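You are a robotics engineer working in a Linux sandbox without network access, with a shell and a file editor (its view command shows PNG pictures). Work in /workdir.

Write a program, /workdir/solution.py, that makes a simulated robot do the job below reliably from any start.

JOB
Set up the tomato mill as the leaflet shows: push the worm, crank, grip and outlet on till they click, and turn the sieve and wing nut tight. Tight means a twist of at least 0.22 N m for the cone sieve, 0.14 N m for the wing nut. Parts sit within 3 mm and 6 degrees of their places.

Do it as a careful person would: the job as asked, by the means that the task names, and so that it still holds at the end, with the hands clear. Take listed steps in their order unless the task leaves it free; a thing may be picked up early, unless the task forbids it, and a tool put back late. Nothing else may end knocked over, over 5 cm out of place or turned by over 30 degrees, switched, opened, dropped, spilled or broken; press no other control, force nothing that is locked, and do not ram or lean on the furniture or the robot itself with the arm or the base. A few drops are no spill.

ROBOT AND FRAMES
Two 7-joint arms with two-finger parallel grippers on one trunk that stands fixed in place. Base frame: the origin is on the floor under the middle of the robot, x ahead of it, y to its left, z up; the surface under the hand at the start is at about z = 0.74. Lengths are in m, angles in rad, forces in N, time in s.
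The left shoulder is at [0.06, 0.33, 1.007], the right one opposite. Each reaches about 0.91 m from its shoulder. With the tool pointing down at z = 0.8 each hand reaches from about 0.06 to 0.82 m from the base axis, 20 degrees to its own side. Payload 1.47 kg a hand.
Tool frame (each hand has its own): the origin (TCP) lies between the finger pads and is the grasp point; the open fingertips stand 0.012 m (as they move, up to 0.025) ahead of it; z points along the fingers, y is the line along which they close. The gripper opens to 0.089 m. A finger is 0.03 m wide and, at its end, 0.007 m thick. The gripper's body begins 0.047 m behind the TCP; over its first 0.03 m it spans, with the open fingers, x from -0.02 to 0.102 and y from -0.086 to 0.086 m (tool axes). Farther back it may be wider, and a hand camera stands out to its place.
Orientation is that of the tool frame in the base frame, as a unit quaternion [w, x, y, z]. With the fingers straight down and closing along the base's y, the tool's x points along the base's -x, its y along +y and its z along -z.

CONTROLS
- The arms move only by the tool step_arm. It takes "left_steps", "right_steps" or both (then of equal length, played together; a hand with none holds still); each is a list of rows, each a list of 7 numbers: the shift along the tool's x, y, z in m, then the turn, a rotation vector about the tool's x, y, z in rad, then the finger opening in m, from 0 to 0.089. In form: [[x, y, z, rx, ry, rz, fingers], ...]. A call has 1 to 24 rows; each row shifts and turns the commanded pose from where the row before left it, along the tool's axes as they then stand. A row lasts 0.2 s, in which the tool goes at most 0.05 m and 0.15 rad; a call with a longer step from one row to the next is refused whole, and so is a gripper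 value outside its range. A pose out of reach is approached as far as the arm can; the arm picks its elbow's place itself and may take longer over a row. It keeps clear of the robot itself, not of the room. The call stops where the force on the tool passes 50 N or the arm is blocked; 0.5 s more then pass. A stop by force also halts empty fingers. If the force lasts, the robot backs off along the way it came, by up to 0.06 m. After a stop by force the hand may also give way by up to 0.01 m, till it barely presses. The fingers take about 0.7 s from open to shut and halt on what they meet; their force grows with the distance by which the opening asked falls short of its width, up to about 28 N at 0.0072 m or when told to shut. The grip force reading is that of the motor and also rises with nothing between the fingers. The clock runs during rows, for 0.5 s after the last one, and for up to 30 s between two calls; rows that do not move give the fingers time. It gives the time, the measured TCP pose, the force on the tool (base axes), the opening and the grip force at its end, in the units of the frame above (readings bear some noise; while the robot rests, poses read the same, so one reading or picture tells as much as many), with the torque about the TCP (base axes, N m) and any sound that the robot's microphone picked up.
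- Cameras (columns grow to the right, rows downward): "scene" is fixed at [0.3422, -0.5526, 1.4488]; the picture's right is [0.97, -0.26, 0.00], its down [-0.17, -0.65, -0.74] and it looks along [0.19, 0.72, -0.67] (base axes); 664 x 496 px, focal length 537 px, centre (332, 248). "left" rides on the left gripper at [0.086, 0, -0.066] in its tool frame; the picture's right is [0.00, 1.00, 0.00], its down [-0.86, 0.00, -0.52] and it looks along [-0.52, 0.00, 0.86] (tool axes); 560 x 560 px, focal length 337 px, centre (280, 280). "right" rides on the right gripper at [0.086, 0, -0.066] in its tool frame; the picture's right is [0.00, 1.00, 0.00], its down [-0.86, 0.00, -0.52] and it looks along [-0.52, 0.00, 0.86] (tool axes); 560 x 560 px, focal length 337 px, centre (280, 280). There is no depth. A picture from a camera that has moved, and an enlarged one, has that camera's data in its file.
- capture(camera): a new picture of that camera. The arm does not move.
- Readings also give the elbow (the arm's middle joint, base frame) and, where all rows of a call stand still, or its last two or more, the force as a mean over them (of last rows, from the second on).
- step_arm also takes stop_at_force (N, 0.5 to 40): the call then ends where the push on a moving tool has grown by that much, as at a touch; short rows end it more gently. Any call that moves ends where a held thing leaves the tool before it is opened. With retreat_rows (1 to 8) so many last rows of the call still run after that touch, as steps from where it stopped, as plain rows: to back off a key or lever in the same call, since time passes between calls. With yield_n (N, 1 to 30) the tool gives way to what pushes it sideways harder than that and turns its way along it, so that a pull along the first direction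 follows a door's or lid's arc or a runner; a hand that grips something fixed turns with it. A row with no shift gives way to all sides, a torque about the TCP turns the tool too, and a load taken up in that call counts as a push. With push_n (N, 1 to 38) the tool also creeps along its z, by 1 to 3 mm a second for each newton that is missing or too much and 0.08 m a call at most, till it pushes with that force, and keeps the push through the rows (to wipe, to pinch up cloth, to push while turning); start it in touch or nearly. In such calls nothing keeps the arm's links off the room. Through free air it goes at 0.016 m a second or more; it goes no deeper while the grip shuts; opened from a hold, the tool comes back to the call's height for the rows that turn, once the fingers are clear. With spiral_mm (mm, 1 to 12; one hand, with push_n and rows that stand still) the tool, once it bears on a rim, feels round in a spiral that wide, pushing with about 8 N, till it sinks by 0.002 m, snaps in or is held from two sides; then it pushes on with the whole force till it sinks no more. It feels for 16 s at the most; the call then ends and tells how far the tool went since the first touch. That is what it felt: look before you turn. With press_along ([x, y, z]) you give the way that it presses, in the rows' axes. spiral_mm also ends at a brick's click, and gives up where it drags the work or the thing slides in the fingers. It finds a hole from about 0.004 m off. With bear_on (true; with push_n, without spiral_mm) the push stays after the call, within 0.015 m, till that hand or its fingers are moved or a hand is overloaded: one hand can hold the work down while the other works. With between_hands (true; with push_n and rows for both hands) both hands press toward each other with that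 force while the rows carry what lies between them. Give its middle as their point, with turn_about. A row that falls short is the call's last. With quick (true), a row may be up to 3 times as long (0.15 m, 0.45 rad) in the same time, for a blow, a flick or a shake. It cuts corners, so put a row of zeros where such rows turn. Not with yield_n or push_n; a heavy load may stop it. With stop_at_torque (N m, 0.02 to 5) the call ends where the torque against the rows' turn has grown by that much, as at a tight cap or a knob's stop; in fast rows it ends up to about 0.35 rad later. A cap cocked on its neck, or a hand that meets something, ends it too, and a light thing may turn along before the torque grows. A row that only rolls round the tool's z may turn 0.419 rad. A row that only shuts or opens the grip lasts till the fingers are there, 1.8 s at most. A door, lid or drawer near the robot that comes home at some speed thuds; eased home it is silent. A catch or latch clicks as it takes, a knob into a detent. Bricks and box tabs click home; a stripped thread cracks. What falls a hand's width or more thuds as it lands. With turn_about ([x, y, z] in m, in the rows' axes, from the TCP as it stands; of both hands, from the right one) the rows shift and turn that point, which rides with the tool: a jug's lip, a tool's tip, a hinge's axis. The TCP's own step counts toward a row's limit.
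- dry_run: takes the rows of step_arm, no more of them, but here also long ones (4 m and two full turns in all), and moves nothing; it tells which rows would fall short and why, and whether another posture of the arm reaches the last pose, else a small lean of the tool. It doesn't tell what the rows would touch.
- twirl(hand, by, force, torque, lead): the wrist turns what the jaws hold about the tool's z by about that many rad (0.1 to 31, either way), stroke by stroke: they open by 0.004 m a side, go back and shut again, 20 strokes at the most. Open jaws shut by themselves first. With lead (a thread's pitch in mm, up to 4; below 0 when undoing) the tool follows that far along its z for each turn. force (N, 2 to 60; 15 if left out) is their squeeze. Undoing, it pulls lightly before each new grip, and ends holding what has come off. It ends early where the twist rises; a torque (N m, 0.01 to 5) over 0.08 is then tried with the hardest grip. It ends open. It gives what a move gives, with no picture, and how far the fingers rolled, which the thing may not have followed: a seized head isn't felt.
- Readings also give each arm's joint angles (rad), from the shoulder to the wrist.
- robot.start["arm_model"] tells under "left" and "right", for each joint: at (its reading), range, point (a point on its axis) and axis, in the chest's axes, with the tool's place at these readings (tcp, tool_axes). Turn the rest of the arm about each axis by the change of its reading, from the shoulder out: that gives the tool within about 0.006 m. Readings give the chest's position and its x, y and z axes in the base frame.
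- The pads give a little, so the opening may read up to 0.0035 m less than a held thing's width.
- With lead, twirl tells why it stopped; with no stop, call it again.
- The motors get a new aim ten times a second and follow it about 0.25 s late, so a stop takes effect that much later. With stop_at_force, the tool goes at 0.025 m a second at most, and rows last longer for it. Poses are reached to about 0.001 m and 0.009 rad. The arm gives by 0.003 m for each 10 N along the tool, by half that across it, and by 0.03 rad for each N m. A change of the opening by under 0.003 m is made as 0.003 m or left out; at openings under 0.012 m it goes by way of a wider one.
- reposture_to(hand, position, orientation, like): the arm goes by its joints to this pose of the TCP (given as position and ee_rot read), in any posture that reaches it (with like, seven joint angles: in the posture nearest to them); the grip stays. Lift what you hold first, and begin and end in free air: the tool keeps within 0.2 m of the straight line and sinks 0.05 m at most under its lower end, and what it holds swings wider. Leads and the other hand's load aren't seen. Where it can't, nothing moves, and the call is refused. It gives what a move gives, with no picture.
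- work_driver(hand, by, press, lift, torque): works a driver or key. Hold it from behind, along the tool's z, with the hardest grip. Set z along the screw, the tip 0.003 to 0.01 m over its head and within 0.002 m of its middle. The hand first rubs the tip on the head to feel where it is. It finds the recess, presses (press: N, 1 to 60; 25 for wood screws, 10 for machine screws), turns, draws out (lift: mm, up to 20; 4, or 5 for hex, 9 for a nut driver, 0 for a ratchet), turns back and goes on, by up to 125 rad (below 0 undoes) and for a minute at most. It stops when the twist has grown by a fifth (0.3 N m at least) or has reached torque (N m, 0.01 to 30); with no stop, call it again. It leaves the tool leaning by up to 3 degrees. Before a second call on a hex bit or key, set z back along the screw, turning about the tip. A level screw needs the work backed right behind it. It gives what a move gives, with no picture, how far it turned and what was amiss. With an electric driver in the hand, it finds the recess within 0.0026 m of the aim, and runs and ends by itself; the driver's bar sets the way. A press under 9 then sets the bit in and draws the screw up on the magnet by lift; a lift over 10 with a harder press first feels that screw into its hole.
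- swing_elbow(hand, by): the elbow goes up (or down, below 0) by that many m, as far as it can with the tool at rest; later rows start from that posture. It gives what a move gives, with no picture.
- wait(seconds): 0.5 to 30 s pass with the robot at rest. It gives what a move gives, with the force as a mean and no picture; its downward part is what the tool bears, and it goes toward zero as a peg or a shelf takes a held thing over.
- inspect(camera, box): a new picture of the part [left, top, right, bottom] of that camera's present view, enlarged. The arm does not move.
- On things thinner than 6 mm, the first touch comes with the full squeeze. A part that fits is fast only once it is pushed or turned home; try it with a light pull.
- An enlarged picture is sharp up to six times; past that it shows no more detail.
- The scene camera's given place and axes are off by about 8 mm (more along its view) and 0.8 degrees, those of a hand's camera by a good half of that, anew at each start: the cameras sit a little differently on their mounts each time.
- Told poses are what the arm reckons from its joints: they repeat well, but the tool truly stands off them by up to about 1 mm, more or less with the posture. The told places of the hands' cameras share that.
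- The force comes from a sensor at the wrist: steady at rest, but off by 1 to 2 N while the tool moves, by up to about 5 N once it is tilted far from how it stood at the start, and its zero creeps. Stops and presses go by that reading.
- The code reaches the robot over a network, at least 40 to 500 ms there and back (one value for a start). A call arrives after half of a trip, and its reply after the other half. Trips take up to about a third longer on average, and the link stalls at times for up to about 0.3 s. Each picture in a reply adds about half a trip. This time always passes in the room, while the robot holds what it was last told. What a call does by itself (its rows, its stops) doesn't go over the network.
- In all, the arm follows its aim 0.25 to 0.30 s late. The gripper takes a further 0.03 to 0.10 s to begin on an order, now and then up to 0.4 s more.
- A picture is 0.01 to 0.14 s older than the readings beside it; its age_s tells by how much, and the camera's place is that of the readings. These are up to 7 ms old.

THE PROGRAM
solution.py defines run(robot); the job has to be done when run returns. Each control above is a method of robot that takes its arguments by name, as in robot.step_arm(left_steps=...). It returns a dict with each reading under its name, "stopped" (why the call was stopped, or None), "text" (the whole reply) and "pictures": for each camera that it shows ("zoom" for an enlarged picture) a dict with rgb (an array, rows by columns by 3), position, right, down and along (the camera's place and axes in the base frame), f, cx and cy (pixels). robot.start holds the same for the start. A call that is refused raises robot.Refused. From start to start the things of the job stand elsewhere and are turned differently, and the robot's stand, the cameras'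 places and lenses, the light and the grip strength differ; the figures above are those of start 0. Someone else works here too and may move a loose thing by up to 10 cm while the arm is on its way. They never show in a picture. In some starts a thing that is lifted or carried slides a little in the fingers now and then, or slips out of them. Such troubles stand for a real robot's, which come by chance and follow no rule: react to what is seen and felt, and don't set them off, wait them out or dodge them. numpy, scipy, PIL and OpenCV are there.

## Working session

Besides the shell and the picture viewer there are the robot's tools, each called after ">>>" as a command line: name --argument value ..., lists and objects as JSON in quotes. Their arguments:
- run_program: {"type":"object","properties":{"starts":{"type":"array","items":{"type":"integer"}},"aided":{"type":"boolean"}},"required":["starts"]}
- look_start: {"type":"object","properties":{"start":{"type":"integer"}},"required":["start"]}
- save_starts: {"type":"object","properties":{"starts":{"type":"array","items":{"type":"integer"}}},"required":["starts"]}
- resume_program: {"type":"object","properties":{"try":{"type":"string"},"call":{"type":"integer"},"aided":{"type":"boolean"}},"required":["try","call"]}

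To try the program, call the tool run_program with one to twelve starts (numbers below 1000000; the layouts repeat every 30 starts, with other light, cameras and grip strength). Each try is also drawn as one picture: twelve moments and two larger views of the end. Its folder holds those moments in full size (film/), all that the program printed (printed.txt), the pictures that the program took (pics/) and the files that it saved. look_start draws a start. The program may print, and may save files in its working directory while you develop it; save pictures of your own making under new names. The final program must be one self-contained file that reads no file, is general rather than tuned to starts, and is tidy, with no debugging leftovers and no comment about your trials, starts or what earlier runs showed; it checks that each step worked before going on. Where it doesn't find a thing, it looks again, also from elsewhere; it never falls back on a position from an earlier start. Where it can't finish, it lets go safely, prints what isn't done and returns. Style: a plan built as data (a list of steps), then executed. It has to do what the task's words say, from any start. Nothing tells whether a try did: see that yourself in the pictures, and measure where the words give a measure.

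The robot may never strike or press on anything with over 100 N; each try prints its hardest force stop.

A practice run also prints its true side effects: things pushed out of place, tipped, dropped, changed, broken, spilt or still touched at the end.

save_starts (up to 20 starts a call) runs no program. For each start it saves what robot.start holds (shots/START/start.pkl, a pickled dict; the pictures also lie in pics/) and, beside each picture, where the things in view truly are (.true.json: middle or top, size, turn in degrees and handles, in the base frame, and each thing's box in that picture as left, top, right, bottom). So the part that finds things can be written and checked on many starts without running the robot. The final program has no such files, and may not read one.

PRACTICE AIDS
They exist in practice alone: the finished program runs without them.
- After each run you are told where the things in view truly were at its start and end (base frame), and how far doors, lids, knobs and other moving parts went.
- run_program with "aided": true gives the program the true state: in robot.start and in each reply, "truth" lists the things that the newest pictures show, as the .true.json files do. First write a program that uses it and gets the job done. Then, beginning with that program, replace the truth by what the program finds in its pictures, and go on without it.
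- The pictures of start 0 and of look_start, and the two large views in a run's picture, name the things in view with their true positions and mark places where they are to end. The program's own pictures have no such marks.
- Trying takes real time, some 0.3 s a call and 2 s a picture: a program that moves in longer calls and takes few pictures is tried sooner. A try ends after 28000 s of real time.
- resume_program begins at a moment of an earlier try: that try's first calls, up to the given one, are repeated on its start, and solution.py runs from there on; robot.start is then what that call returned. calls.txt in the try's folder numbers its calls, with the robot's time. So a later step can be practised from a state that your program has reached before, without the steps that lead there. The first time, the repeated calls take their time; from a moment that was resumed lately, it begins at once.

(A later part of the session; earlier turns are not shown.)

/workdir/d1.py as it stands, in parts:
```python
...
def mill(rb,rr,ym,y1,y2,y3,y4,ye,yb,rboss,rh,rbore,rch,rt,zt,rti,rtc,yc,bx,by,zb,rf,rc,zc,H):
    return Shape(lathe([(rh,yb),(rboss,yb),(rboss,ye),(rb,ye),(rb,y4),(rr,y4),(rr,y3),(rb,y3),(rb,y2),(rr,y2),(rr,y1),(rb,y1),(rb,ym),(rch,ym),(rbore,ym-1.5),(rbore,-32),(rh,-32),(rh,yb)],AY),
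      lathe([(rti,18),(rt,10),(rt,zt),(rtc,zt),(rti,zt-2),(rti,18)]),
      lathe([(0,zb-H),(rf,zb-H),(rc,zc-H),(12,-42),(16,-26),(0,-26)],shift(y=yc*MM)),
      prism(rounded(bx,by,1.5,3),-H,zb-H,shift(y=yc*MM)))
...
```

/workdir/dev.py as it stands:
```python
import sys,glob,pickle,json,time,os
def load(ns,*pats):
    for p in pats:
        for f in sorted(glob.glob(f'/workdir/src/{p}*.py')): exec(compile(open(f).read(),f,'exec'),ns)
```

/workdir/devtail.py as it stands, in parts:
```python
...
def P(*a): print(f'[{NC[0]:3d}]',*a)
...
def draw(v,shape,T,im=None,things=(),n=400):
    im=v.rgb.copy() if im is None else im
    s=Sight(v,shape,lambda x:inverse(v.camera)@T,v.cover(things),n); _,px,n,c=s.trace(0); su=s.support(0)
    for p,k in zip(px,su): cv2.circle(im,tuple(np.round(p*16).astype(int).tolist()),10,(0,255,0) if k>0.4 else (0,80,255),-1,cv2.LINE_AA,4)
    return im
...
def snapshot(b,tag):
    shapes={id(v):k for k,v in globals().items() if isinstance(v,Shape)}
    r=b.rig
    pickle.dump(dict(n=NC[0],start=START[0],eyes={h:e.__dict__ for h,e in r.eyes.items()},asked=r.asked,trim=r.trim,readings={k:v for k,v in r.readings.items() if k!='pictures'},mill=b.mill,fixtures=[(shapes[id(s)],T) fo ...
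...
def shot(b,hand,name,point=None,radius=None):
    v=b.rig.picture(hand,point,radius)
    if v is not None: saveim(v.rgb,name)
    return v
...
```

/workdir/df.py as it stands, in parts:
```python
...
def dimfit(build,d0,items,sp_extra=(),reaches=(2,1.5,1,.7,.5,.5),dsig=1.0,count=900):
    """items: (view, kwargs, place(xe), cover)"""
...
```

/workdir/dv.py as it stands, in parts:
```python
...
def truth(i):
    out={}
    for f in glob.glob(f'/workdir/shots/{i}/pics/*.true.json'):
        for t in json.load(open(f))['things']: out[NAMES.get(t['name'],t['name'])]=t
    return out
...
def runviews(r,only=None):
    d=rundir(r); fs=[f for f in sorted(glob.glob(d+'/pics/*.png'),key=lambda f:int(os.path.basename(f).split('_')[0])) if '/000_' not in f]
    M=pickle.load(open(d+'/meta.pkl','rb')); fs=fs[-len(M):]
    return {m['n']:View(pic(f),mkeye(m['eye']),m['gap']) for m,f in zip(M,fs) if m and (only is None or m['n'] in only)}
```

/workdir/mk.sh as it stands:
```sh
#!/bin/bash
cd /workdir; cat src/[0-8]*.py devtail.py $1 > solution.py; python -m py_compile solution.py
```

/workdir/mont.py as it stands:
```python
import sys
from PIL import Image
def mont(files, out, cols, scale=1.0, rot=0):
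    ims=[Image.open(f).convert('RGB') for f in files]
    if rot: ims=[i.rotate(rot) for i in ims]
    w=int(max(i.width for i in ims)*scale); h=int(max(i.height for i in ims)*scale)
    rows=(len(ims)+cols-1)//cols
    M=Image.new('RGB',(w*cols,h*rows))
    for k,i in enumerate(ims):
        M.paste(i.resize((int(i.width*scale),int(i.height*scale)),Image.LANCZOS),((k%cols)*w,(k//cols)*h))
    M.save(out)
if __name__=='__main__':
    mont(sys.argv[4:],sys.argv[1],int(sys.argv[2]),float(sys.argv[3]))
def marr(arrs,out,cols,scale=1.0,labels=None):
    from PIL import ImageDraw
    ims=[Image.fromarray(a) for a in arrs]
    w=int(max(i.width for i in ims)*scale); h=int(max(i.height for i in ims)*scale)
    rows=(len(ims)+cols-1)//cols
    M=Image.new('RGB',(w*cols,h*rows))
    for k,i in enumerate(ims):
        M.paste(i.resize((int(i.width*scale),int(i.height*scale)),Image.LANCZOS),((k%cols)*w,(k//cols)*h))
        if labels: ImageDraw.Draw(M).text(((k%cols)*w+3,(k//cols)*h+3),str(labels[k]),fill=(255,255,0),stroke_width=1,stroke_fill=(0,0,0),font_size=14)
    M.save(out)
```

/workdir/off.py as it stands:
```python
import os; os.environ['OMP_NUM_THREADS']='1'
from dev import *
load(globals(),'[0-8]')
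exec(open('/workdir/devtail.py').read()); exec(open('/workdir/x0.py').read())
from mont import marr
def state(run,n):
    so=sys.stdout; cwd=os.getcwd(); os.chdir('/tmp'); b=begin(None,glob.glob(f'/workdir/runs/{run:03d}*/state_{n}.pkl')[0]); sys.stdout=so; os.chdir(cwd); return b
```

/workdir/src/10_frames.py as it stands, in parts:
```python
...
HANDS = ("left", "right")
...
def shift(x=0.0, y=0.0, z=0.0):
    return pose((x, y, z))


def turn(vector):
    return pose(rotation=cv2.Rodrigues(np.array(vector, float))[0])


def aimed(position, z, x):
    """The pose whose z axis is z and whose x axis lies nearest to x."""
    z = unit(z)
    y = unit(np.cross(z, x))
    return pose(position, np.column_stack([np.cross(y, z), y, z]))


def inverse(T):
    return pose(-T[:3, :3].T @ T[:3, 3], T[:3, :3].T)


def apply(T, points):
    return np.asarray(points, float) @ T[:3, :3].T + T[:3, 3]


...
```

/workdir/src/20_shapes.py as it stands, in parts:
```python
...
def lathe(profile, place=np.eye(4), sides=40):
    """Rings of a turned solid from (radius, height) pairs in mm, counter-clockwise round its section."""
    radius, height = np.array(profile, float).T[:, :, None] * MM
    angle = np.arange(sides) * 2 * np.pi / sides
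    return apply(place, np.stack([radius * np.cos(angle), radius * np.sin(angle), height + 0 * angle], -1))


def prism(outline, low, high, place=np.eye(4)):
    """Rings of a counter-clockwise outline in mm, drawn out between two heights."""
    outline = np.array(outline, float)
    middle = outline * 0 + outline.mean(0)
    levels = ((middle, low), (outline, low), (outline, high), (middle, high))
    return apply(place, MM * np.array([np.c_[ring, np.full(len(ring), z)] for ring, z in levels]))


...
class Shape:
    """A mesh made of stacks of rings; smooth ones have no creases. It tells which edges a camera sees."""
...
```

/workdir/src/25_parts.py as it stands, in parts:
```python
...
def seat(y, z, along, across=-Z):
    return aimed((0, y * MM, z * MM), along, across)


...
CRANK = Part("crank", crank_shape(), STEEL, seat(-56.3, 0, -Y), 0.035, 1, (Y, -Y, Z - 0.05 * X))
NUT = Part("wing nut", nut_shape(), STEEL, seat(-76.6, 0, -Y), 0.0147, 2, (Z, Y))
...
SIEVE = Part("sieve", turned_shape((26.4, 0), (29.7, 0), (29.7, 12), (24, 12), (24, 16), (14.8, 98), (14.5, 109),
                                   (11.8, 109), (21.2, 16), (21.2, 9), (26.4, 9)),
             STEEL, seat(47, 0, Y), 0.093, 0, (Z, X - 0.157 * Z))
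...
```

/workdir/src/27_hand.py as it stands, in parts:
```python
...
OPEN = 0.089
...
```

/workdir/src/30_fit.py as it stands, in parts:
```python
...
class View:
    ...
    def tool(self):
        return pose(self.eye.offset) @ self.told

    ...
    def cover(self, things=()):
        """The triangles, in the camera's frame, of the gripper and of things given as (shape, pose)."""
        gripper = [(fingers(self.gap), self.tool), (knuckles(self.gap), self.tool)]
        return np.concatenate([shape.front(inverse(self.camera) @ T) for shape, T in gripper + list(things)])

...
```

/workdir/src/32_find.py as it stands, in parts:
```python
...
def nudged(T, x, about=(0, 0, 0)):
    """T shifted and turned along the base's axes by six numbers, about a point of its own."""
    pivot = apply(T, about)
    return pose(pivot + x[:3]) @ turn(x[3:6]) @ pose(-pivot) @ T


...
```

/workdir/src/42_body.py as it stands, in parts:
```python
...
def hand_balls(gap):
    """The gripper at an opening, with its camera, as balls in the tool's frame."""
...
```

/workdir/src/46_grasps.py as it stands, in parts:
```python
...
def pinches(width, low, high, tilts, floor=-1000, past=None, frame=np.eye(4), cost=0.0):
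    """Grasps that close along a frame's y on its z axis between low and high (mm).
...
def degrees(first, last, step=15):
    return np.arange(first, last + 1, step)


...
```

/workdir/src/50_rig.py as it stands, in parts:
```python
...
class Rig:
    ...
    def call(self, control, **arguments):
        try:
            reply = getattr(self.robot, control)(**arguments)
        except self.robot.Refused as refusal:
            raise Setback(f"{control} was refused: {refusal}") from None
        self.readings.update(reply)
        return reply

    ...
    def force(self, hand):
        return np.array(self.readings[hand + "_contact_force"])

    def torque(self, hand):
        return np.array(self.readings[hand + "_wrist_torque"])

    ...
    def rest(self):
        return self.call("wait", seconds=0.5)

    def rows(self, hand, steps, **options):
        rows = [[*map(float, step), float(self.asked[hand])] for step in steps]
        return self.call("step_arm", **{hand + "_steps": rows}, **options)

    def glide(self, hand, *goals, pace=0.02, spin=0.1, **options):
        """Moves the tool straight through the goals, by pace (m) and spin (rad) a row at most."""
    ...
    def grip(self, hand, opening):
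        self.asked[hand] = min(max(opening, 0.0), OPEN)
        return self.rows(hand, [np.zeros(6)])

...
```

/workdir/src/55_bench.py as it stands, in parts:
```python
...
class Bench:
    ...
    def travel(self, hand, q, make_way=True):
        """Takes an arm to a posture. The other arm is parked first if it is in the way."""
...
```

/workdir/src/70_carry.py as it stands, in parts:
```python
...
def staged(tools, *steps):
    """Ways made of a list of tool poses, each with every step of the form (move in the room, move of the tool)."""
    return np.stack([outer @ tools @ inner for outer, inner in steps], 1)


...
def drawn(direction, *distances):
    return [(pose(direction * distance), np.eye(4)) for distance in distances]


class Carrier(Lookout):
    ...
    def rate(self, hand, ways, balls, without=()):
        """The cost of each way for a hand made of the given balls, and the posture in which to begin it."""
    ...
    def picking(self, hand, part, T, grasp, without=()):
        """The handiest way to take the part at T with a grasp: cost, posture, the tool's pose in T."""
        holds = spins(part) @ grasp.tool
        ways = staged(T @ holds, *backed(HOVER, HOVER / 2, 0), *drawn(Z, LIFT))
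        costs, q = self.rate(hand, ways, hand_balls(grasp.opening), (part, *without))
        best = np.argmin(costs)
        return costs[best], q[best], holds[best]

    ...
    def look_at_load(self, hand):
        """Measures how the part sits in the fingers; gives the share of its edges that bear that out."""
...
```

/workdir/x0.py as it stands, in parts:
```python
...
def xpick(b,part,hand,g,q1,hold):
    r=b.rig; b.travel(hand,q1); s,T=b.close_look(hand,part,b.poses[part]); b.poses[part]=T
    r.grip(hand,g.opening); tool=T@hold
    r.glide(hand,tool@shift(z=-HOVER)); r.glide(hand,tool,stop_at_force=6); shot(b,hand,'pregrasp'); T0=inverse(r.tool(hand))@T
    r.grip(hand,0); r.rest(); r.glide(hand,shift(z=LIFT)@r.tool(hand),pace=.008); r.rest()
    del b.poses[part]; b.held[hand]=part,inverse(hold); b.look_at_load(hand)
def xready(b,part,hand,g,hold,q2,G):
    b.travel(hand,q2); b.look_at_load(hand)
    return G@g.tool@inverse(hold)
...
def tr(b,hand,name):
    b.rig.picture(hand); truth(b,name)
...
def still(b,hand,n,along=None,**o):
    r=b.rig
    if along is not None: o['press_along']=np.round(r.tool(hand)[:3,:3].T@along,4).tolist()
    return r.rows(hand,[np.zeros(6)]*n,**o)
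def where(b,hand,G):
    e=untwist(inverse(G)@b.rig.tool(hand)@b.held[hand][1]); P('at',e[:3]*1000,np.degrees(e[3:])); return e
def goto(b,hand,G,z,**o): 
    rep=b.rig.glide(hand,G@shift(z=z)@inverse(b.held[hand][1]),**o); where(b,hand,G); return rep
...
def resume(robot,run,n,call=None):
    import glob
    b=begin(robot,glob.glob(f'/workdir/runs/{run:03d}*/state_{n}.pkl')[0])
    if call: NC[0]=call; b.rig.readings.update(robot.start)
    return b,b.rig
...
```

View /workdir/start0/pics/000_scene.png

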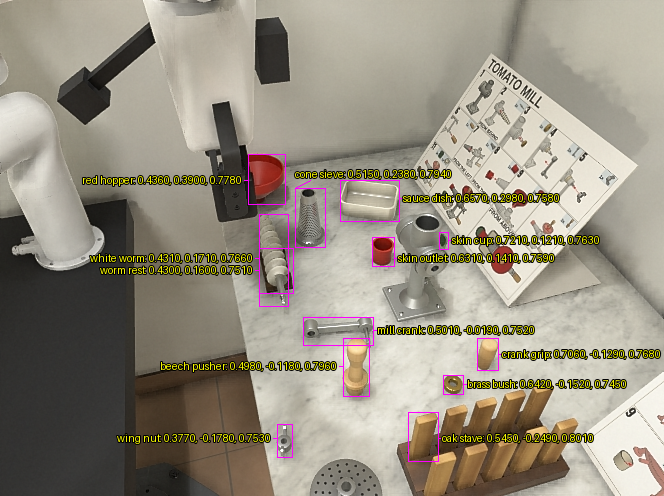

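```bash
cd /workdir && cat > t9.py <<'E'
from off import *
b=state(21,220); r=b.rig
m0=b.mill.copy(); fx=list(b.fixtures); ps=dict(b.poses)
def move(x,y):
    D=shift(x-m0[0,3],y-m0[1,3]); b.mill=D@m0; b.fixtures=[(s,D@T) for s,T in fx]; b.poses={p:D@T for p,T in ps.items() if p in b.mounted}
for xy in ((.65,.02),(.5,.02),(.7,.17),(.6,.27)):
    move(*xy); print(xy)
    for part,gs in ((NUT,pinches(19.4,0,14.5,(0,20,30,40,50,70,90),floor=3)),(SIEVE,pinches(36,60,85,(0,20,40,60,90)))):
      for hand in HANDS:
        for g in gs:
            ang=np.radians(np.arange(0,360,15))
            tools=np.array([b.mill@part.seat@turn(Z*a)@g.tool for a in ang])
            c,q=b.rate(hand,tools[:,None],hand_balls(g.opening),(part,))
            print(part.name,hand[0],'tilt %3.0f'%np.degrees(np.arctan2(-g.tool[0,2],-g.tool[2,2])),'y%+.0f'%g.tool[1,1],''.join('.' if not np.isfinite(x) else str(min(9,int(x*3))) for x in c))
E
OMP_NUM_THREADS=1 python t9.py
```

```text
(0.65, 0.02)
wing nut l tilt  -0 y+1 ........................
wing nut l tilt  -0 y-1 ........................
wing nut l tilt  20 y+1 ........................
wing nut l tilt  20 y-1 ........................
wing nut l tilt  30 y+1 ........................
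wing nut l tilt  30 y-1 ........................
wing nut l tilt  40 y+1 ........................
wing nut l tilt  40 y-1 ........................
wing nut l tilt  50 y+1 ................68......
wing nut l tilt  50 y-1 ................68......
wing nut l tilt  70 y+1 ..............21111.....
wing nut l tilt  70 y-1 ..............21112.....
wing nut l tilt  90 y+1 .............1111117....
wing nut l tilt  90 y-1 .............1012228....
wing nut r tilt  -0 y+1 ........................
wing nut r tilt  -0 y-1 ........................
wing nut r tilt  20 y+1 ..........52125.........
wing nut r tilt  20 y-1 ..........52125.........
wing nut r tilt  30 y+1 ...........211129.......
wing nut r tilt  30 y-1 ...........100029.......
wing nut r tilt  40 y+1 ...........422233.......
wing nut r tilt  40 y-1 ...........200011.......
wing nut r tilt  50 y+1 ...........1000115......
wing nut r tilt  50 y-1 ...........1000014......
wing nut r tilt  70 y+1 ...........10012013.....
wing nut r tilt  70 y-1 ...........10012013.....
wing nut r tilt  90 y+1 ............00011117....
wing nut r tilt  90 y-1 ............00001127....
sieve l tilt  -0 y+1 211111111111111111112.32
sieve l tilt  -0 y-1 111111112.32211111111111
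sieve l tilt  20 y+1 ...52111112122212345....
sieve l tilt  20 y-1 ...511111.32222123456...
sieve l tilt  40 y+1 .....211..100019........
sieve l tilt  40 y-1 .....111..311119........
sieve l tilt  60 y+1 ........1110006.........
sieve l tilt  60 y-1 ........1520117.........
sieve l tilt  90 y+1 ......21110003..........
sieve l tilt  90 y-1 ......11111003..........
sieve r tilt  -0 y+1 ........................
sieve r tilt  -0 y-1 ........................
sieve r tilt  20 y+1 ........................
sieve r tilt  20 y-1 ........................
sieve r tilt  40 y+1 ........................
sieve r tilt  40 y-1 ........................
sieve r tilt  60 y+1 ......65................
sieve r tilt  60 y-1 ......66................
sieve r tilt  90 y+1 ......110004............
sieve r tilt  90 y-1 ......111105............
(0.5, 0.02)
wing nut l tilt  -0 y+1 ........................
wing nut l tilt  -0 y-1 ........................
wing nut l tilt  20 y+1 ........................
wing nut l tilt  20 y-1 ........................
wing nut l tilt  30 y+1 ........................
wing nut l tilt  30 y-1 ........................
wing nut l tilt  40 y+1 ..............854.......
wing nut l tilt  40 y-1 ..............635.......
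wing nut l tilt  50 y+1 .............41114......
wing nut l tilt  50 y-1 .............41214......
wing nut l tilt  70 y+1 ............1000111.....
wing nut l tilt  70 y-1 ............1111111.....
wing nut l tilt  90 y+1 ..........7100011117....
wing nut l tilt  90 y-1 ..........6100111227....
wing nut r tilt  -0 y+1 ........................
wing nut r tilt  -0 y-1 ........................
wing nut r tilt  20 y+1 ..........52126.........
wing nut r tilt  20 y-1 ..........52126.........
wing nut r tilt  30 y+1 ...........211239.......
wing nut r tilt  30 y-1 ...........100039.......
wing nut r tilt  40 y+1 ...........423334.......
wing nut r tilt  40 y-1 ...........200122.......
wing nut r tilt  50 y+1 ...........1001115......
wing nut r tilt  50 y-1 ...........0000115......
wing nut r tilt  70 y+1 .........2000122122.....
wing nut r tilt  70 y-1 .........1000022012.....
wing nut r tilt  90 y+1 .........20000111117....
wing nut r tilt  90 y-1 .........20000011117....
sieve l tilt  -0 y+1 2222222222222111111112.3
sieve l tilt  -0 y-1 2111111112.3222222222222
sieve l tilt  20 y+1 ...6311112221111221126..
sieve l tilt  20 y-1 ...6211115332222222226..
sieve l tilt  40 y+1 .....212131100000.......
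sieve l tilt  40 y-1 .....112153210000.......
sieve l tilt  60 y+1 .....654211000004.......
sieve l tilt  60 y-1 .....643221000005.......
sieve l tilt  90 y+1 ......1112000000........
sieve l tilt  90 y-1 ......1112100001........
sieve r tilt  -0 y+1 ........................
sieve r tilt  -0 y-1 ........................
sieve r tilt  20 y+1 ........................
sieve r tilt  20 y-1 ........................
sieve r tilt  40 y+1 ........................
sieve r tilt  40 y-1 ........................
sieve r tilt  60 y+1 .....411001.............
sieve r tilt  60 y-1 .....410122.............
sieve r tilt  90 y+1 ......11100003..........
sieve r tilt  90 y-1 ......11111003..........
(0.7, 0.17)
wing nut l tilt  -0 y+1 ........................
wing nut l tilt  -0 y-1 ........................
wing nut l tilt  20 y+1 ........................
wing nut l tilt  20 y-1 ........................
wing nut l tilt  30 y+1 ........................
wing nut l tilt  30 y-1 ........................
wing nut l tilt  40 y+1 ...............54.......
wing nut l tilt  40 y-1 ...............33.......
wing nut l tilt  50 y+1 ..............2114......
wing nut l tilt  50 y-1 ..............2124......
wing nut l tilt  70 y+1 .............101111.....
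wing nut l tilt  70 y-1 .............101112.....
wing nut l tilt  90 y+1 ............30111127....
wing nut l tilt  90 y-1 ............30011128....
wing nut r tilt  -0 y+1 ........................
wing nut r tilt  -0 y-1 ........................
wing nut r tilt  20 y+1 ..........83225.........
wing nut r tilt  20 y-1 ..........83225.........
wing nut r tilt  30 y+1 ...........421129.......
wing nut r tilt  30 y-1 ...........300049.......
wing nut r tilt  40 y+1 ...........932233.......
wing nut r tilt  40 y-1 ...........700023.......
wing nut r tilt  50 y+1 ............101215......
wing nut r tilt  50 y-1 ............101115......
wing nut r tilt  70 y+1 .............001122.....
wing nut r tilt  70 y-1 .............001112.....
wing nut r tilt  90 y+1 .............4111117....
wing nut r tilt  90 y-1 .............4001117....
sieve l tilt  -0 y+1 33333333322222222223..33
sieve l tilt  -0 y-1 22222223..33333333333222
sieve l tilt  20 y+1 ...52111000013..........
sieve l tilt  20 y-1 ...521002.2113..........
sieve l tilt  40 y+1 .....211000014..........
sieve l tilt  40 y-1 .....110152114..........
sieve l tilt  60 y+1 .....411310016..........
sieve l tilt  60 y-1 .....411341016..........
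sieve l tilt  90 y+1 ......3103000...........
sieve l tilt  90 y-1 ......3112100...........
sieve r tilt  -0 y+1 ........................
sieve r tilt  -0 y-1 ........................
sieve r tilt  20 y+1 ........................
sieve r tilt  20 y-1 ........................
sieve r tilt  40 y+1 ........................
sieve r tilt  40 y-1 ........................
sieve r tilt  60 y+1 ........................
sieve r tilt  60 y-1 ........................
sieve r tilt  90 y+1 ........................
sieve r tilt  90 y-1 ........................
(0.6, 0.27)
wing nut l tilt  -0 y+1 ........................
wing nut l tilt  -0 y-1 ........................
wing nut l tilt  20 y+1 ...........6325.........
wing nut l tilt  20 y-1 ...........6325.........
wing nut l tilt  30 y+1 ...........522229.......
wing nut l tilt  30 y-1 ...........410129.......
wing nut l tilt  40 y+1 ...........733223.......
wing nut l tilt  40 y-1 ...........400112.......
wing nut l tilt  50 y+1 ...........3001114......
wing nut l tilt  50 y-1 ...........2001114......
wing nut l tilt  70 y+1 ...........10001111.....
wing nut l tilt  70 y-1 ...........10001111.....
wing nut l tilt  90 y+1 ..........5000121227....
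wing nut l tilt  90 y-1 ..........4000111128....
wing nut r tilt  -0 y+1 ........................
wing nut r tilt  -0 y-1 ........................
wing nut r tilt  20 y+1 ..........52225.........
wing nut r tilt  20 y-1 ..........52127.........
wing nut r tilt  30 y+1 ...........212239.......
wing nut r tilt  30 y-1 ...........101249.......
wing nut r tilt  40 y+1 ...........522334.......
wing nut r tilt  40 y-1 ...........200133.......
wing nut r tilt  50 y+1 ...........200113.......
wing nut r tilt  50 y-1 ...........100013.......
wing nut r tilt  70 y+1 ............2001122.....
wing nut r tilt  70 y-1 ............1000122.....
wing nut r tilt  90 y+1 .............3111117....
wing nut r tilt  90 y-1 .............2001117....
sieve l tilt  -0 y+1 111111111000000000001321
sieve l tilt  -0 y-1 000000001321111111111000
sieve l tilt  20 y+1 ...51100000000126.......
sieve l tilt  20 y-1 ...51000032111126.......
sieve l tilt  40 y+1 .....1100000002.........
sieve l tilt  40 y-1 .....1000211012.........
sieve l tilt  60 y+1 .....4111000002.........
sieve l tilt  60 y-1 .....4111110003.........
sieve l tilt  90 y+1 ......221110002.........
sieve l tilt  90 y-1 ......221220002.........
sieve r tilt  -0 y+1 ........................
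sieve r tilt  -0 y-1 ........................
sieve r tilt  20 y+1 ........................
sieve r tilt  20 y-1 ........................
sieve r tilt  40 y+1 ........................
sieve r tilt  40 y-1 ........................
sieve r tilt  60 y+1 ........................
sieve r tilt  60 y-1 ........................
sieve r tilt  90 y+1 ........................
sieve r tilt  90 y-1 ........................
```

```bash
cd /workdir && cat >> x0.py <<'E'
def xstroke(b,h,G,ang,n,adv=0,**o):
    r=b.rig; tool=r.tool(h); ax=tool[:3,:3].T@-G[:3,2]; p=apply(inverse(tool),G[:3,3]); p=p-ax*(p@ax)
    rep=r.rows(h,[np.r_[ax*adv/n,ax*ang/n]]*n+[np.zeros(6)]*o.pop('hold',0),turn_about=np.round(p,5).tolist(),**o); twisting(b,h,G); return rep
def twisting(b,h,G):
    r=b.rig; t=(r.torque(h)+np.cross(r.tool(h)[:3,3]-G[:3,3],r.force(h)))@G[:3,2]; P('twist %.3f'%t); return t
def along(b,h,d): return np.round(b.rig.tool(h)[:3,:3].T@d,4).tolist()
E
cat > e3.py <<'E'
def run(robot):
    b,r=resume(robot,21,220); part=NUT; h='right'
    b.poses[CRANK]=b.mill@CRANK.seat
    g=pinches(19.4,0,14.5,(40,),floor=3)[1]
    c1,q1,hold=b.picking(h,part,b.poses[part],g); P(c1)
    G=b.mill@part.seat@turn(Z*np.radians(235))
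    ways=staged((G@g.tool)[None],*drawn(G[:3,2],.03,0)); c,q=b.rate(h,ways,hand_balls(g.opening),(part,)); P(c)
    r.grip(h,OPEN); xpick(b,part,h,g,q1,hold); snapshot(b,'nut held')
    G=xready(b,part,h,g,hold,q[0],G)
    goto(b,h,G,part.travel+.01); goto(b,h,G,part.travel+.004); r.rest(); b.look_at_load(h); snapshot(b,'ready'); np.save('G.npy',G)
    goto(b,h,G,part.travel+.003); r.rest();twisting(b,h,G)
    rep=goto(b,h,G,-.008,stop_at_force=4,pace=.002); r.rest(); b.look_at_load(h); where(b,h,G); twisting(b,h,G); snapshot(b,'touch')
E
./mk.sh "x0.py e3.py"
```

```text
(no output)
```

>>> resume_program --try "021_start0" --call 220 --aided true

```text
start 0: the program ran to its end; ended at 410 s after 28 calls; force stops 0; side effects: tm nut is still touched; picture: runs/022_start0/film.png
truly, at the start (base frame, m): brass bush middle [0.642, -0.152, 0.745], turned -152.0 degrees; red hopper middle [0.436, 0.39, 0.778], turned 28.0 degrees; beech pusher middle [0.498, -0.118, 0.796], turned 177.0 degrees; sauce dish middle [0.657, 0.298, 0.758], turned 63.0 degrees; skin cup middle [0.721, 0.121, 0.763], turned 150.0 degrees; white worm middle [0.431, 0.171, 0.766], turned 88.0 degrees; cone sieve middle [0.515, 0.238, 0.794], turned 110.0 degrees; skin outlet middle [0.631, 0.141, 0.759], turned -26.0 degrees; mill crank middle [0.501, -0.019, 0.752], turned -9.0 degrees; wing nut middle [0.377, -0.178, 0.753], turned 72.0 degrees; crank grip middle [0.706, -0.129, 0.768], turned -20.0 degrees; oak stave middle [0.545, -0.249, 0.801], turned -180.0 degrees; worm rest middle [0.43, 0.16, 0.751], turned -92.0 degrees
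truly, at the end (base frame, m): brass bush middle [0.65, -0.032, 0.87], turned -180.0 degrees; red hopper middle [0.436, 0.39, 0.778], turned 28.0 degrees; sauce dish middle [0.657, 0.298, 0.758], turned 63.0 degrees; skin cup middle [0.721, 0.121, 0.763], turned 150.0 degrees; white worm middle [0.65, 0.044, 0.87], turned -180.0 degrees; cone sieve middle [0.515, 0.238, 0.794], turned 110.0 degrees; skin outlet middle [0.631, 0.141, 0.759], turned -26.0 degrees; mill crank middle [0.65, -0.062, 0.825], turned 180.0 degrees; wing nut middle [0.65, -0.073, 0.87], turned 180.0 degrees; crank grip middle [0.706, -0.129, 0.768], turned -20.0 degrees; oak stave middle [0.625, -0.249, 0.801], turned -180.0 degrees; oak stave middle [0.665, -0.249, 0.801], turned -180.0 degrees; oak stave middle [0.585, -0.249, 0.801], turned -180.0 degrees; oak stave middle [0.705, -0.249, 0.801], turned -180.0 degrees; oak stave middle [0.545, -0.249, 0.801], turned -180.0 degrees; stave holder middle [0.625, -0.275, 0.752], turned -90.0 degrees
```

```bash
cd /workdir && ./sh 260 3 0.7
```

```text
/workdir/runs/022_start0
[220] 1.2603104
[220] [0.98]
 221 t=371.1 r p=[ -2.34 -131.21 11.76] F=[-0.1 -0.4 -0.1] M=[0.07 0.04 0.02] g=88.9/0.1 
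 222 t=375.4 reposture_to r p=[-166.45 -26.7 119.94] F=[-0.3 -0.2 0.1] M=[ 0.04 -0.01 0.01] g=88.9/0.0 dq 0.02 
 223 t=377.4 reposture_to r p=[-259.52 -156.31 -54.77] F=[-0.2 0.6 0.7] M=[ 0.03 -0.05 0.06] g=88.9/0.0 dq 0.01 
 224 t=378.6 wait r p=[-259.22 -156.21 -54.47] F=[-0.2 0.7 0.9] M=[ 0.04 -0.06 0.05] g=88.9/0.0 
[225] close_look right wing nut 0.73 [ 376.93 -178.66 752.38] moved [0.49 0.41]
 226 t=380.3 r p=[-259.77 -156.99 -54.58] F=[-0.2 0.7 0.7] M=[ 0.02 -0.05 0.06] g=35.6/0.1 
 227 t=381.2 r p=[-260.17 -155.29 -53.38] F=[-0.1 0.7 0.6] M=[ 0.01 -0.04 0.05] g=35.6/0.0 
 228 t=385.1 r {stop_at_force: 6} p=[-272.3 -191.65 -99.19] F=[-0.4 0.7 0.7] M=[ 0.01 -0.07 0.08] g=35.6/0.0 
 230 t=386.6 r p=[-271.65 -190.48 -98.7 ] F=[-0.4 0.8 0.6] M=[ 0. -0.09 0.08] g=20.0/27.9 
 231 t=387.8 wait r p=[-271.65 -190.48 -98.7 ] F=[-0.4 0.6 0.6] M=[ 0.01 -0.08 0.08] g=20.0/28.6 
 232 t=389.6 r p=[-272.45 -191.33 -58.8 ] F=[-0.2 0.7 0.1] M=[-0.01 -0.04 0.05] g=20.0/28.1 
 233 t=390.8 wait r p=[-272.45 -191.23 -58.9 ] F=[-0.1 0.6 0.3] M=[ 0.01 -0.04 0.05] g=20.0/27.9 
[234] load wing nut 0.752249472187931 change in tool [-2.93 -0.12 3.31 1.14 1.09 0.93] middle [-275.78 -200.05 -78.16]
[234] TRUTH wing nut [-274.31 -197.35 -78.02] yaw 72.0 tilt 0 {}
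[234] SNAPSHOT nut held real 59s cpu 6s
 235 t=393.6 reposture_to r p=[-237.07 -81.4 -34.16] F=[-0.3 0.3 -0.2] M=[-0.03 -0.02 0.02] g=20.0/27.3 dq 0.02 
 236 t=396.4 reposture_to r p=[ -1.52 -149.42 65.53] F=[ 0.1 -1.3 -0.4] M=[0.12 0.08 0.14] g=20.0/27.5 dq 0.14 
 237 t=397.4 reposture_to r p=[ -4.15 -138.76 3.24] F=[ 0.2 -1.3 -1. ] M=[0.14 0.05 0.19] g=20.0/28.2 dq 0.13 
 238 t=398.5 wait r p=[ -4.35 -138.76 2.54] F=[ 0.1 -1.1 -0.5] M=[0.11 0.06 0.14] g=20.0/28.5 
[239] load wing nut 0.7564872582153163 change in tool [-3.19 -0.3 3.77 -0.46 7.31 0.18] middle [ 5.38 -116.89 -4.27]
[239] TRUTH wing nut [ 1.69 -118.35 -1.02] yaw 179.0 tilt 90 {}
 240 t=400.2 r p=[ -12.08 -132.77 8.56] F=[ 0.3 -1. -0.6] M=[0.11 0.05 0.16] g=20.0/28.6 
[240] at [ 0.13 0.2 24.65] [ 0.15 -0.25 -0.27]
 241 t=401.1 r p=[ -12.17 -126.57 8.67] F=[ 0.4 -0.9 -0.5] M=[0.09 0.08 0.18] g=20.0/28.1 
[241] at [ 0.07 -0.01 18.54] [0.05 0.11 0.2 ]
 242 t=402.2 wait r p=[ -12.07 -126.67 8.97] F=[ 0.4 -1. -0.4] M=[0.08 0.08 0.18] g=20.0/27.9 
[243] load wing nut 0.7579265079498598 change in tool [ 4.13 0.04 -3.75 -1. -7.16 -0.49] middle [ -2.65 -108.98 2.24]
[243] TRUTH wing nut [ -3.31 -108.35 2.98] yaw 169.0 tilt 85 {}
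[243] SNAPSHOT ready real 78s cpu 7s
 244 t=404.4 r p=[ -8.88 -125.52 4.58] F=[ 0.3 -0.9 -0.5] M=[0.09 0.07 0.15] g=20.0/28.0 
[244] at [ 0.71 1.41 17.54] [-0.1 -0.09 -0.04]
 245 t=405.6 wait r p=[ -8.88 -125.52 4.58] F=[ 0.2 -1. -0.4] M=[0.09 0.07 0.16] g=20.0/27.2 
[245] twist -0.068
 246 t=408.0 r {stop_at_force: 4} p=[ -7.05 -111.42 4.88] F=[ 0.8 -2.3 -0.7] M=[0.1 0.08 0.12] g=20.0/28.4 STOP | stopped in row 9 (right hand): dF
[246] at [-0.67 0.14 3.46] [-0.09 0.03 -0.15]
 247 t=409.2 wait r p=[ -7.15 -111.42 4.88] F=[ 3. -1.2 -2.6] M=[0.08 0.08 0.12] g=20.0/27.5 
[248] load wing nut 0.7759730091509138 change in tool [ 0.02 -0.1 -0.92 0.19 2.79 0.83] middle [ -1.07 -92.56 0.68]
[248] TRUTH wing nut [ -0.31 -91.35 -0.02] yaw 180.0 tilt 90 {}
[248] at [ 1.8 -0.11 3.48] [-0.49 -2.79 -0.86]
[248] twist -0.077
[248] SNAPSHOT touch real 88s cpu 7s
```

View /workdir/v/m1.png

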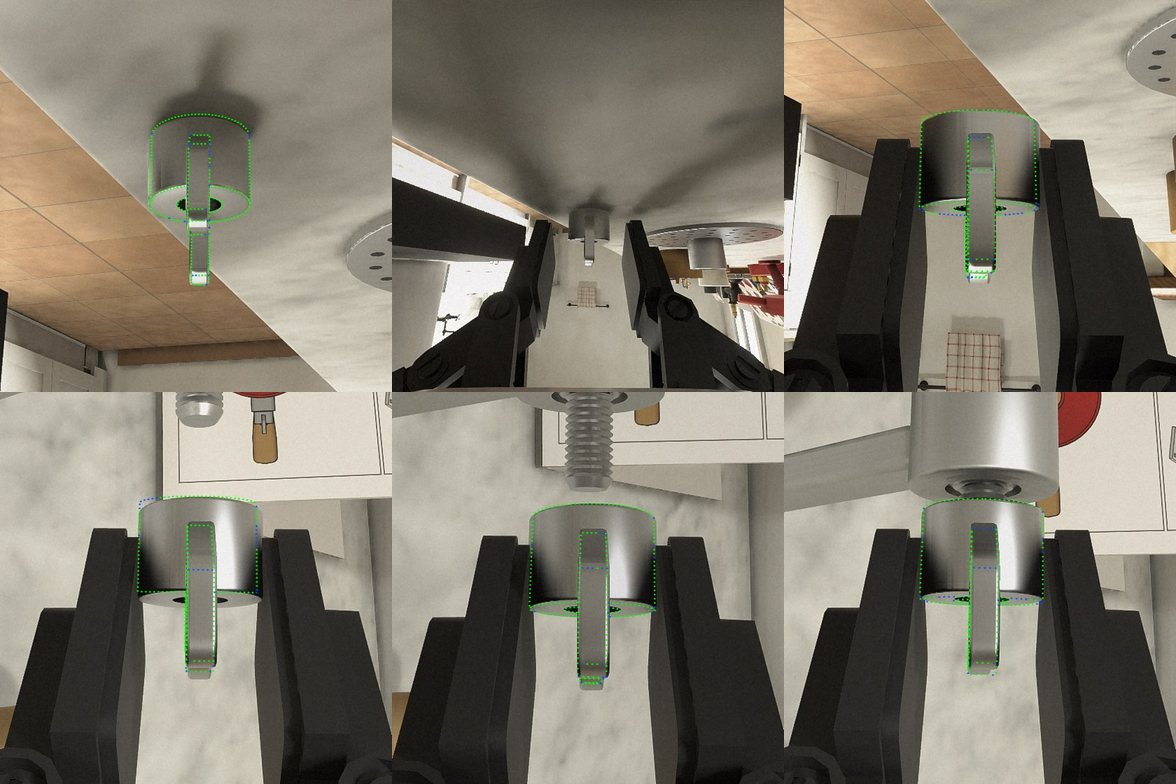

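```bash
cd /workdir && python - <<'E'
from dv import *
for i in range(4):
    t=truth(i); print(t['wing nut'])
print(truth(0)['grip'],truth(0)['sieve'],truth(0)['outlet'],truth(0)['hopper'],truth(0)['pusher'],truth(0)['dish'],truth(0)['cup'],truth(0)['crank'],truth(0)['worm'],sep='\n')
E
cat df.py
cat > e3.py <<'E'
def run(robot):
    b,r=resume(robot,22,248); part=NUT; h='right'
    G=np.load('/workdir/runs/022_start0/G.npy')
    still(b,h,6,-G[:3,2],push_n=3,yield_n=1); twisting(b,h,G); tr(b,h,'nut')
    for k in range(4):
        xstroke(b,h,G,.3,4,hold=2); tr(b,h,'nut')
    shot(b,h,'a',G[:3,3],.04)
    r.grip(h,.05); r.rest(); shot(b,h,'a',G[:3,3],.04); truth(b,'nut');truth(b,'crank'); r.call('wait',seconds=3); tr(b,h,'nut'); snapshot(b,'x')
E
./mk.sh "x0.py e3.py"
```

```text
{'name': 'wing nut', 'centre': [0.377, -0.178, 0.753], 'size': [0.042, 0.02, 0.025], 'yaw': 72.0, 'tilt': 0, 'foot_top_z': [0.74, 0.765], 'box': [11, 152, 49, 169]}
{'name': 'wing nut', 'centre': [0.345, 0.188, 0.753], 'size': [0.042, 0.02, 0.025], 'yaw': 12.0, 'tilt': 0, 'foot_top_z': [0.74, 0.765], 'box': [0, 121, 15, 153]}
{'name': 'wing nut', 'centre': [0.539, 0.155, 0.753], 'size': [0.042, 0.02, 0.025], 'yaw': 41.0, 'tilt': 0, 'foot_top_z': [0.74, 0.765], 'box': [181, 262, 204, 284]}
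{'name': 'wing nut', 'centre': [0.614, -0.054, 0.753], 'size': [0.042, 0.02, 0.025], 'yaw': 153.0, 'tilt': 0, 'foot_top_z': [0.74, 0.765], 'box': [110, 322, 123, 339]}
{'name': 'crank grip', 'centre': [0.706, -0.129, 0.768], 'size': [0.025, 0.025, 0.057], 'yaw': -20.0, 'tilt': 0, 'foot_top_z': [0.74, 0.797], 'box': [109, 334, 132, 363]}
{'name': 'cone sieve', 'centre': [0.515, 0.238, 0.794], 'size': [0.06, 0.06, 0.109], 'yaw': 110.0, 'tilt': 0, 'foot_top_z': [0.74, 0.849], 'box': [307, 231, 346, 292]}
{'name': 'skin outlet', 'centre': [0.631, 0.141, 0.759], 'size': [0.042, 0.042, 0.038], 'yaw': -26.0, 'tilt': 0, 'foot_top_z': [0.74, 0.778], 'box': [254, 298, 279, 329]}
{'name': 'red hopper', 'centre': [0.436, 0.39, 0.778], 'size': [0.124, 0.124, 0.076], 'yaw': 28.0, 'tilt': 0, 'foot_top_z': [0.74, 0.816], 'box': [400, 168, 499, 260]}
{'name': 'beech pusher', 'centre': [0.498, -0.118, 0.796], 'size': [0.038, 0.038, 0.113], 'yaw': 177.0, 'tilt': 0, 'foot_top_z': [0.74, 0.853], 'box': [57, 231, 112, 280]}
{'name': 'sauce dish', 'centre': [0.657, 0.298, 0.758], 'size': [0.085, 0.115, 0.036], 'yaw': 63.0, 'tilt': 0, 'foot_top_z': [0.74, 0.776], 'box': [320, 290, 392, 357]}
{'name': 'skin cup', 'centre': [0.721, 0.121, 0.763], 'size': [0.056, 0.055, 0.046], 'yaw': 150.0, 'tilt': 0, 'foot_top_z': [0.74, 0.786], 'box': [241, 334, 272, 372]}
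{'name': 'mill crank', 'centre': [0.501, -0.019, 0.752], 'size': [0.115, 0.025, 0.05], 'yaw': -9.0, 'tilt': 91, 'foot_top_z': [0.739, 0.765], 'box': [149, 209, 183, 277]}
{'name': 'white worm', 'centre': [0.431, 0.171, 0.766], 'size': [0.04, 0.04, 0.233], 'yaw': 88.0, 'tilt': 90, 'foot_top_z': [0.746, 0.787], 'box': [203, 187, 368, 218]}
from dv import *
np.set_printoptions(precision=2)
def dimfit(build,d0,items,sp_extra=(),reaches=(2,1.5,1,.7,.5,.5),dsig=1.0,count=900):
    """items: (view, kwargs, place(xe), cover)"""
    names=list(d0); nd=len(names); sp=np.r_[np.full(nd,dsig),sp_extra]; x=np.zeros(len(sp)); E=np.eye(len(x))
    for reach in reaches:
        terms=[]; cache={}
        for v,kw,place,cov in items:
            key=str(kw)
            if key not in cache: cache[key]=[build(**kw,**{k:d0[k]+(x+e)[j] for j,k in enumerate(names)}) for e in [0]+list(E[:nd]*1e-5)]
            s0,*sh=cache[key]
            s=Sight(v,s0,lambda x:place(x[nd:]),cov,count); pts,px,n,c=s.trace(x)
            if len(pts)<5: continue
            mv=[(v.project(apply(s.place(x),b.on_edges(*s.marks)))-px)/1e-5 for b in sh]+[(v.project(apply(s.place(x+e*1e-6),pts))-px)/1e-6 for e in E[nd:]]
            J=(np.array(mv)*n).sum(-1).T*sp; sc=s.scale(x); w=max(2,reach*MM*sc); f,cl,rk=v.edges_across(px,n,w)
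            terms.append((J,f,cl*rk,w,np.where(c,1,.5)/(1+(.4*MM*sc)**2)))
        step=np.zeros(len(x))
        for nar in np.geomspace(.7,.25,12):
            M,b=np.eye(len(x)),-x/sp
            for J,f,cl,w,tr in terms:
                near=cl*np.exp(-.5*((f-(J@step)[:,None])/(nar*w))**2); t=near.sum(1); wt=tr/(t+.3)
                M+=J.T@(J*(wt*t)[:,None]); b+=J.T@(wt*(near*f).sum(1))
            step=np.linalg.solve(M,b)
        x+=step*sp
    d={k:round(float(d0[k]+x[j]),2) for j,k in enumerate(names)}; print(build.__name__,d)
    return d,x[nd:]
Shape.surface=lambda s,c:None
```

>>> resume_program --try "022_start0" --call 248 --aided true

```text
start 0: the program ran to its end; ended at 429 s after 16 calls; force stops 0; side effects: none; picture: runs/023_start0/film.png
truly, at the start (base frame, m): brass bush middle [0.642, -0.152, 0.745], turned -152.0 degrees; red hopper middle [0.436, 0.39, 0.778], turned 28.0 degrees; beech pusher middle [0.498, -0.118, 0.796], turned 177.0 degrees; sauce dish middle [0.657, 0.298, 0.758], turned 63.0 degrees; skin cup middle [0.721, 0.121, 0.763], turned 150.0 degrees; white worm middle [0.431, 0.171, 0.766], turned 88.0 degrees; cone sieve middle [0.515, 0.238, 0.794], turned 110.0 degrees; skin outlet middle [0.631, 0.141, 0.759], turned -26.0 degrees; mill crank middle [0.501, -0.019, 0.752], turned -9.0 degrees; wing nut middle [0.377, -0.178, 0.753], turned 72.0 degrees; crank grip middle [0.706, -0.129, 0.768], turned -20.0 degrees; oak stave middle [0.545, -0.249, 0.801], turned -180.0 degrees; worm rest middle [0.43, 0.16, 0.751], turned -92.0 degrees
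truly, at the end (base frame, m): brass bush middle [0.65, -0.032, 0.87], turned -180.0 degrees; red hopper middle [0.436, 0.39, 0.778], turned 28.0 degrees; beech pusher middle [0.498, -0.118, 0.796], turned 177.0 degrees; sauce dish middle [0.657, 0.298, 0.758], turned 63.0 degrees; skin cup middle [0.721, 0.121, 0.763], turned 150.0 degrees; white worm middle [0.65, 0.044, 0.87], turned -180.0 degrees; cone sieve middle [0.515, 0.238, 0.794], turned 110.0 degrees; skin outlet middle [0.631, 0.141, 0.759], turned -26.0 degrees; mill crank middle [0.65, -0.062, 0.825], turned 180.0 degrees; wing nut middle [0.65, -0.073, 0.87], turned 0.0 degrees; crank grip middle [0.706, -0.129, 0.768], turned -20.0 degrees; oak stave middle [0.665, -0.249, 0.801], turned -180.0 degrees; oak stave middle [0.705, -0.249, 0.801], turned -180.0 degrees; oak stave middle [0.665, -0.301, 0.801], turned -180.0 degrees; stave holder middle [0.625, -0.275, 0.752], turned -90.0 degrees; oak stave middle [0.625, -0.301, 0.801], turned -180.0 degrees
```

```bash
cd /workdir && ./sh 260 3 0.7
```

```text
/workdir/runs/023_start0
 249 t=412.7 r {push_n: 3, yield_n: 1} p=[ -6.96 -111.07 5.33] F=[ 0.6 -1.8 -0.8] M=[0.1 0.07 0.1 ] g=20.0/27.4 
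[249] twist -0.068
[250] TRUTH wing nut [ -0.31 -91.35 -0.02] yaw -180.0 tilt 90 {}
 251 t=415.6 r {turn_about: [-0.00649, -5e-05, 0.00564]} p=[ -5.42 -111.35 6.25] F=[ 0.6 -1.4 -0.1] M=[0.1 0.08 0.14] g=20.0/27.3 
[251] twist -0.083
[252] TRUTH wing nut [ -0.31 -91.35 -0.02] yaw -180.0 tilt 90 {}
 253 t=417.8 r {turn_about: [-0.00634, -4e-05, 0.00547]} p=[ -3.08 -111.2 8.08] F=[-2.5 -1.3 -2.1] M=[0.16 0.08 0.07] g=20.0/28.5 
[253] twist -0.054
[254] TRUTH wing nut [ -0.31 -91.35 -0.02] yaw 180.0 tilt 90 {}
 255 t=419.9 r {turn_about: [-0.00644, 9e-05, 0.00553]} p=[ -0.89 -111.1 8.5 ] F=[-0.5 -0.8 -0.4] M=[0.13 0.05 0.12] g=20.0/27.6 
[255] twist -0.046
[256] TRUTH wing nut [ -0.31 -91.35 -0.02] yaw 180.0 tilt 90 {}
 257 t=422.1 r {turn_about: [-0.00647, -1e-05, 0.00549]} p=[ 1.51 -111.05 7.83] F=[-0.4 -0.7 -0.4] M=[0.12 0.02 0.11] g=20.0/28.6 
[257] twist -0.018
[258] TRUTH wing nut [ -0.31 -91.35 -0.02] yaw 0.0 tilt 90 {}
 260 t=423.9 r p=[ 1.54 -111.12 7.77] F=[-0.3 -0.7 0. ] M=[ 0.09 0.04 -0.02] g=49.9/0.1 
 261 t=425.0 wait r p=[ 1.54 -111.12 7.77] F=[-0.2 -0.8 0. ] M=[ 0.11 0.04 -0.01] g=49.9/0.0 
[262] TRUTH wing nut [ -0.31 -91.35 -0.02] yaw 0.0 tilt 90 {}
[262] TRUTH mill crank [ -0.31 -80.35 -45.02] yaw 180.0 tilt 90 {}
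 263 t=428.9 wait r {seconds: 3} p=[ 1.64 -111.1 7.98] F=[-0.2 -0.8 0.1] M=[0.09 0.04 0. ] g=49.9/0.0 
[264] TRUTH wing nut [ -0.31 -91.35 -0.02] yaw 0.0 tilt 90 {}
[264] SNAPSHOT x real 69s cpu 2s
```

View /workdir/v/m1.png

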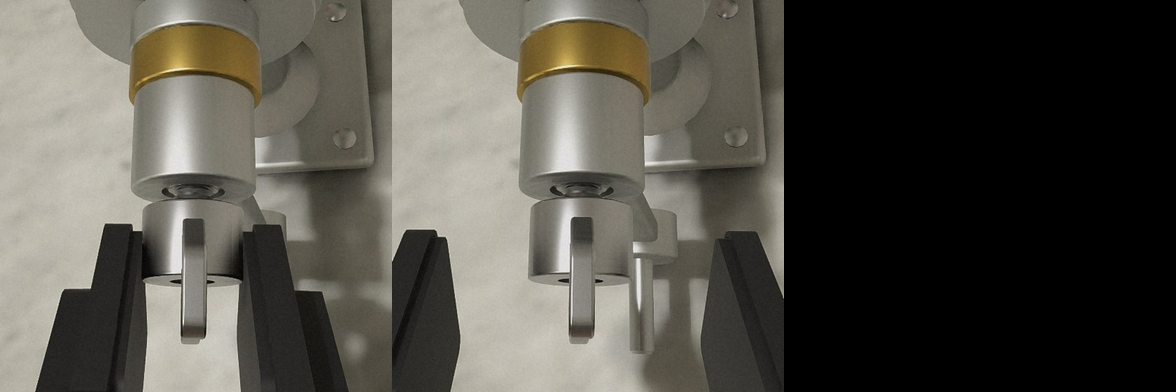

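```bash
cd /workdir && cat > t10.py <<'E'
from df import *
V=runviews(22); V.update(runviews(23))
import pickle
S=pickle.load(open('runs/022_start0/state_248.pkl','rb')); S1=pickle.load(open('runs/022_start0/state_234.pkl','rb')); S0=pickle.load(open('runs/021_start0/state_220.pkl','rb'))
def nut(r,h,a,b,c,top,d,e,f,t,bore):
    wing = [(10, a), (b, c), (b, top-1.5), (b-1.5, top), (d, top), (e, f)]
    return Shape(lathe([(bore, 0), (r, 0), (r, h), (bore, h), (bore, 0)]),
                 *[prism(wing, -t, t, aimed((0, 0, 0), -side * Y, side * X)) for side in (1, -1)])
H=S['held']['right'][1]
Ts={225:S0['poses']['wing nut'],234:V[234].tool@S1['held']['right'][1],243:V[243].tool@H,248:V[248].tool@H,259:V[259].tool@H}
items=[]
for k,(n,T) in enumerate(Ts.items()):
    v=V[n]; items.append((v,dict(r=10),(lambda v,T,k:lambda x:inverse(v.camera)@nudged(T,x[6*k:6*k+6],(0,0,.012)))(v,T,k),v.cover()))
d,x=dimfit(nut,dict(h=14.5,a=4.5,b=21,c=11.5,top=25,d=12.4,e=8.9,f=14.3,t=2,bore=4.4),items,np.r_[.003,.003,.0003,1e-4,1e-4,.1,np.tile((.003,.003,.003,.05,.05,.05),4)]); print(x.reshape(-1,6)*1000)
sh=nut(r=10,**d)
ims=[draw(V[n],sh,nudged(T,x[6*k:6*k+6],(0,0,.012)),V[n].rgb.copy()) for k,(n,T) in enumerate(Ts.items())]
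marr(ims,'v/m1.png',3,0.9)
E
cat mont.py; python t10.py
cat > e3.py <<'E'
def run(robot):
    b,r=resume(robot,23,264); part=NUT; h='right'
    G=b.mill@part.seat@shift(z=.0025)@turn(Z*np.radians(235-69)); b.held.pop(h); b.poses[part]=G; b.mounted.append(part)
    g=pinches(20,6,24,(65,),floor=2)[1]; P(g.tool)
    r.grip(h,.058); r.glide(h,r.tool(h)@shift(z=-.06))
    S=G@turn(Z*np.pi/2)
    ways=np.array([[S@g.tool@shift(z=-.06)]+[S@turn(-Z*a)@g.tool for a in np.radians(degrees(0,90))]]); c,q=b.rate(h,ways,hand_balls(.058),(part,)); P(c)
    b.travel(h,q[0]); r.glide(h,S@g.tool); r.rest(); shot(b,h,'a',G[:3,3],.04); snapshot(b,'station')
    for k in range(12):
        twisting(b,h,G); r.grip(h,0); twisting(b,h,G)
        rep=xstroke(b,h,G,np.pi/2,16,stop_at_torque=.15,hold=2); r.rest(); twisting(b,h,G)
        if rep['stopped']: break
        r.grip(h,.058); twisting(b,h,G); shot(b,h,'a',G[:3,3],.04); truth(b,'nut')
        r.glide(h,*ways[0,:0:-1],spin=.14); snapshot(b,'back')
    snapshot(b,'end')
E
./mk.sh "x0.py e3.py"
```

```text
import sys
from PIL import Image
def mont(files, out, cols, scale=1.0, rot=0):
    ims=[Image.open(f).convert('RGB') for f in files]
    if rot: ims=[i.rotate(rot) for i in ims]
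    w=int(max(i.width for i in ims)*scale); h=int(max(i.height for i in ims)*scale)
    rows=(len(ims)+cols-1)//cols
    M=Image.new('RGB',(w*cols,h*rows))
    for k,i in enumerate(ims):
        M.paste(i.resize((int(i.width*scale),int(i.height*scale)),Image.LANCZOS),((k%cols)*w,(k//cols)*h))
    M.save(out)
if __name__=='__main__':
    mont(sys.argv[4:],sys.argv[1],int(sys.argv[2]),float(sys.argv[3]))
def marr(arrs,out,cols,scale=1.0,labels=None):
    from PIL import ImageDraw
    ims=[Image.fromarray(a) for a in arrs]
    w=int(max(i.width for i in ims)*scale); h=int(max(i.height for i in ims)*scale)
    rows=(len(ims)+cols-1)//cols
    M=Image.new('RGB',(w*cols,h*rows))
    for k,i in enumerate(ims):
        M.paste(i.resize((int(i.width*scale),int(i.height*scale)),Image.LANCZOS),((k%cols)*w,(k//cols)*h))
        if labels: ImageDraw.Draw(M).text(((k%cols)*w+3,(k//cols)*h+3),str(labels[k]),fill=(255,255,0),stroke_width=1,stroke_fill=(0,0,0),font_size=14)
    M.save(out)
nut {'h': 13.62, 'a': 3.55, 'b': 20.66, 'c': 9.42, 'top': 24.1, 'd': 13.28, 'e': 8.87, 'f': 14.32, 't': 1.95, 'bore': 4.22}
[[ -0.15  -0.17   0.4    0.     0.     1.05]
 [  0.05  -0.73  -0.84 102.03 -55.42   4.71]
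 [  2.16   0.74  -1.36  23.09 -11.16  47.34]
 [  1.86   0.86  -1.26  37.06  -1.12  53.96]
 [ -0.66   1.13  -3.37  59.85  -7.43  14.11]]
```

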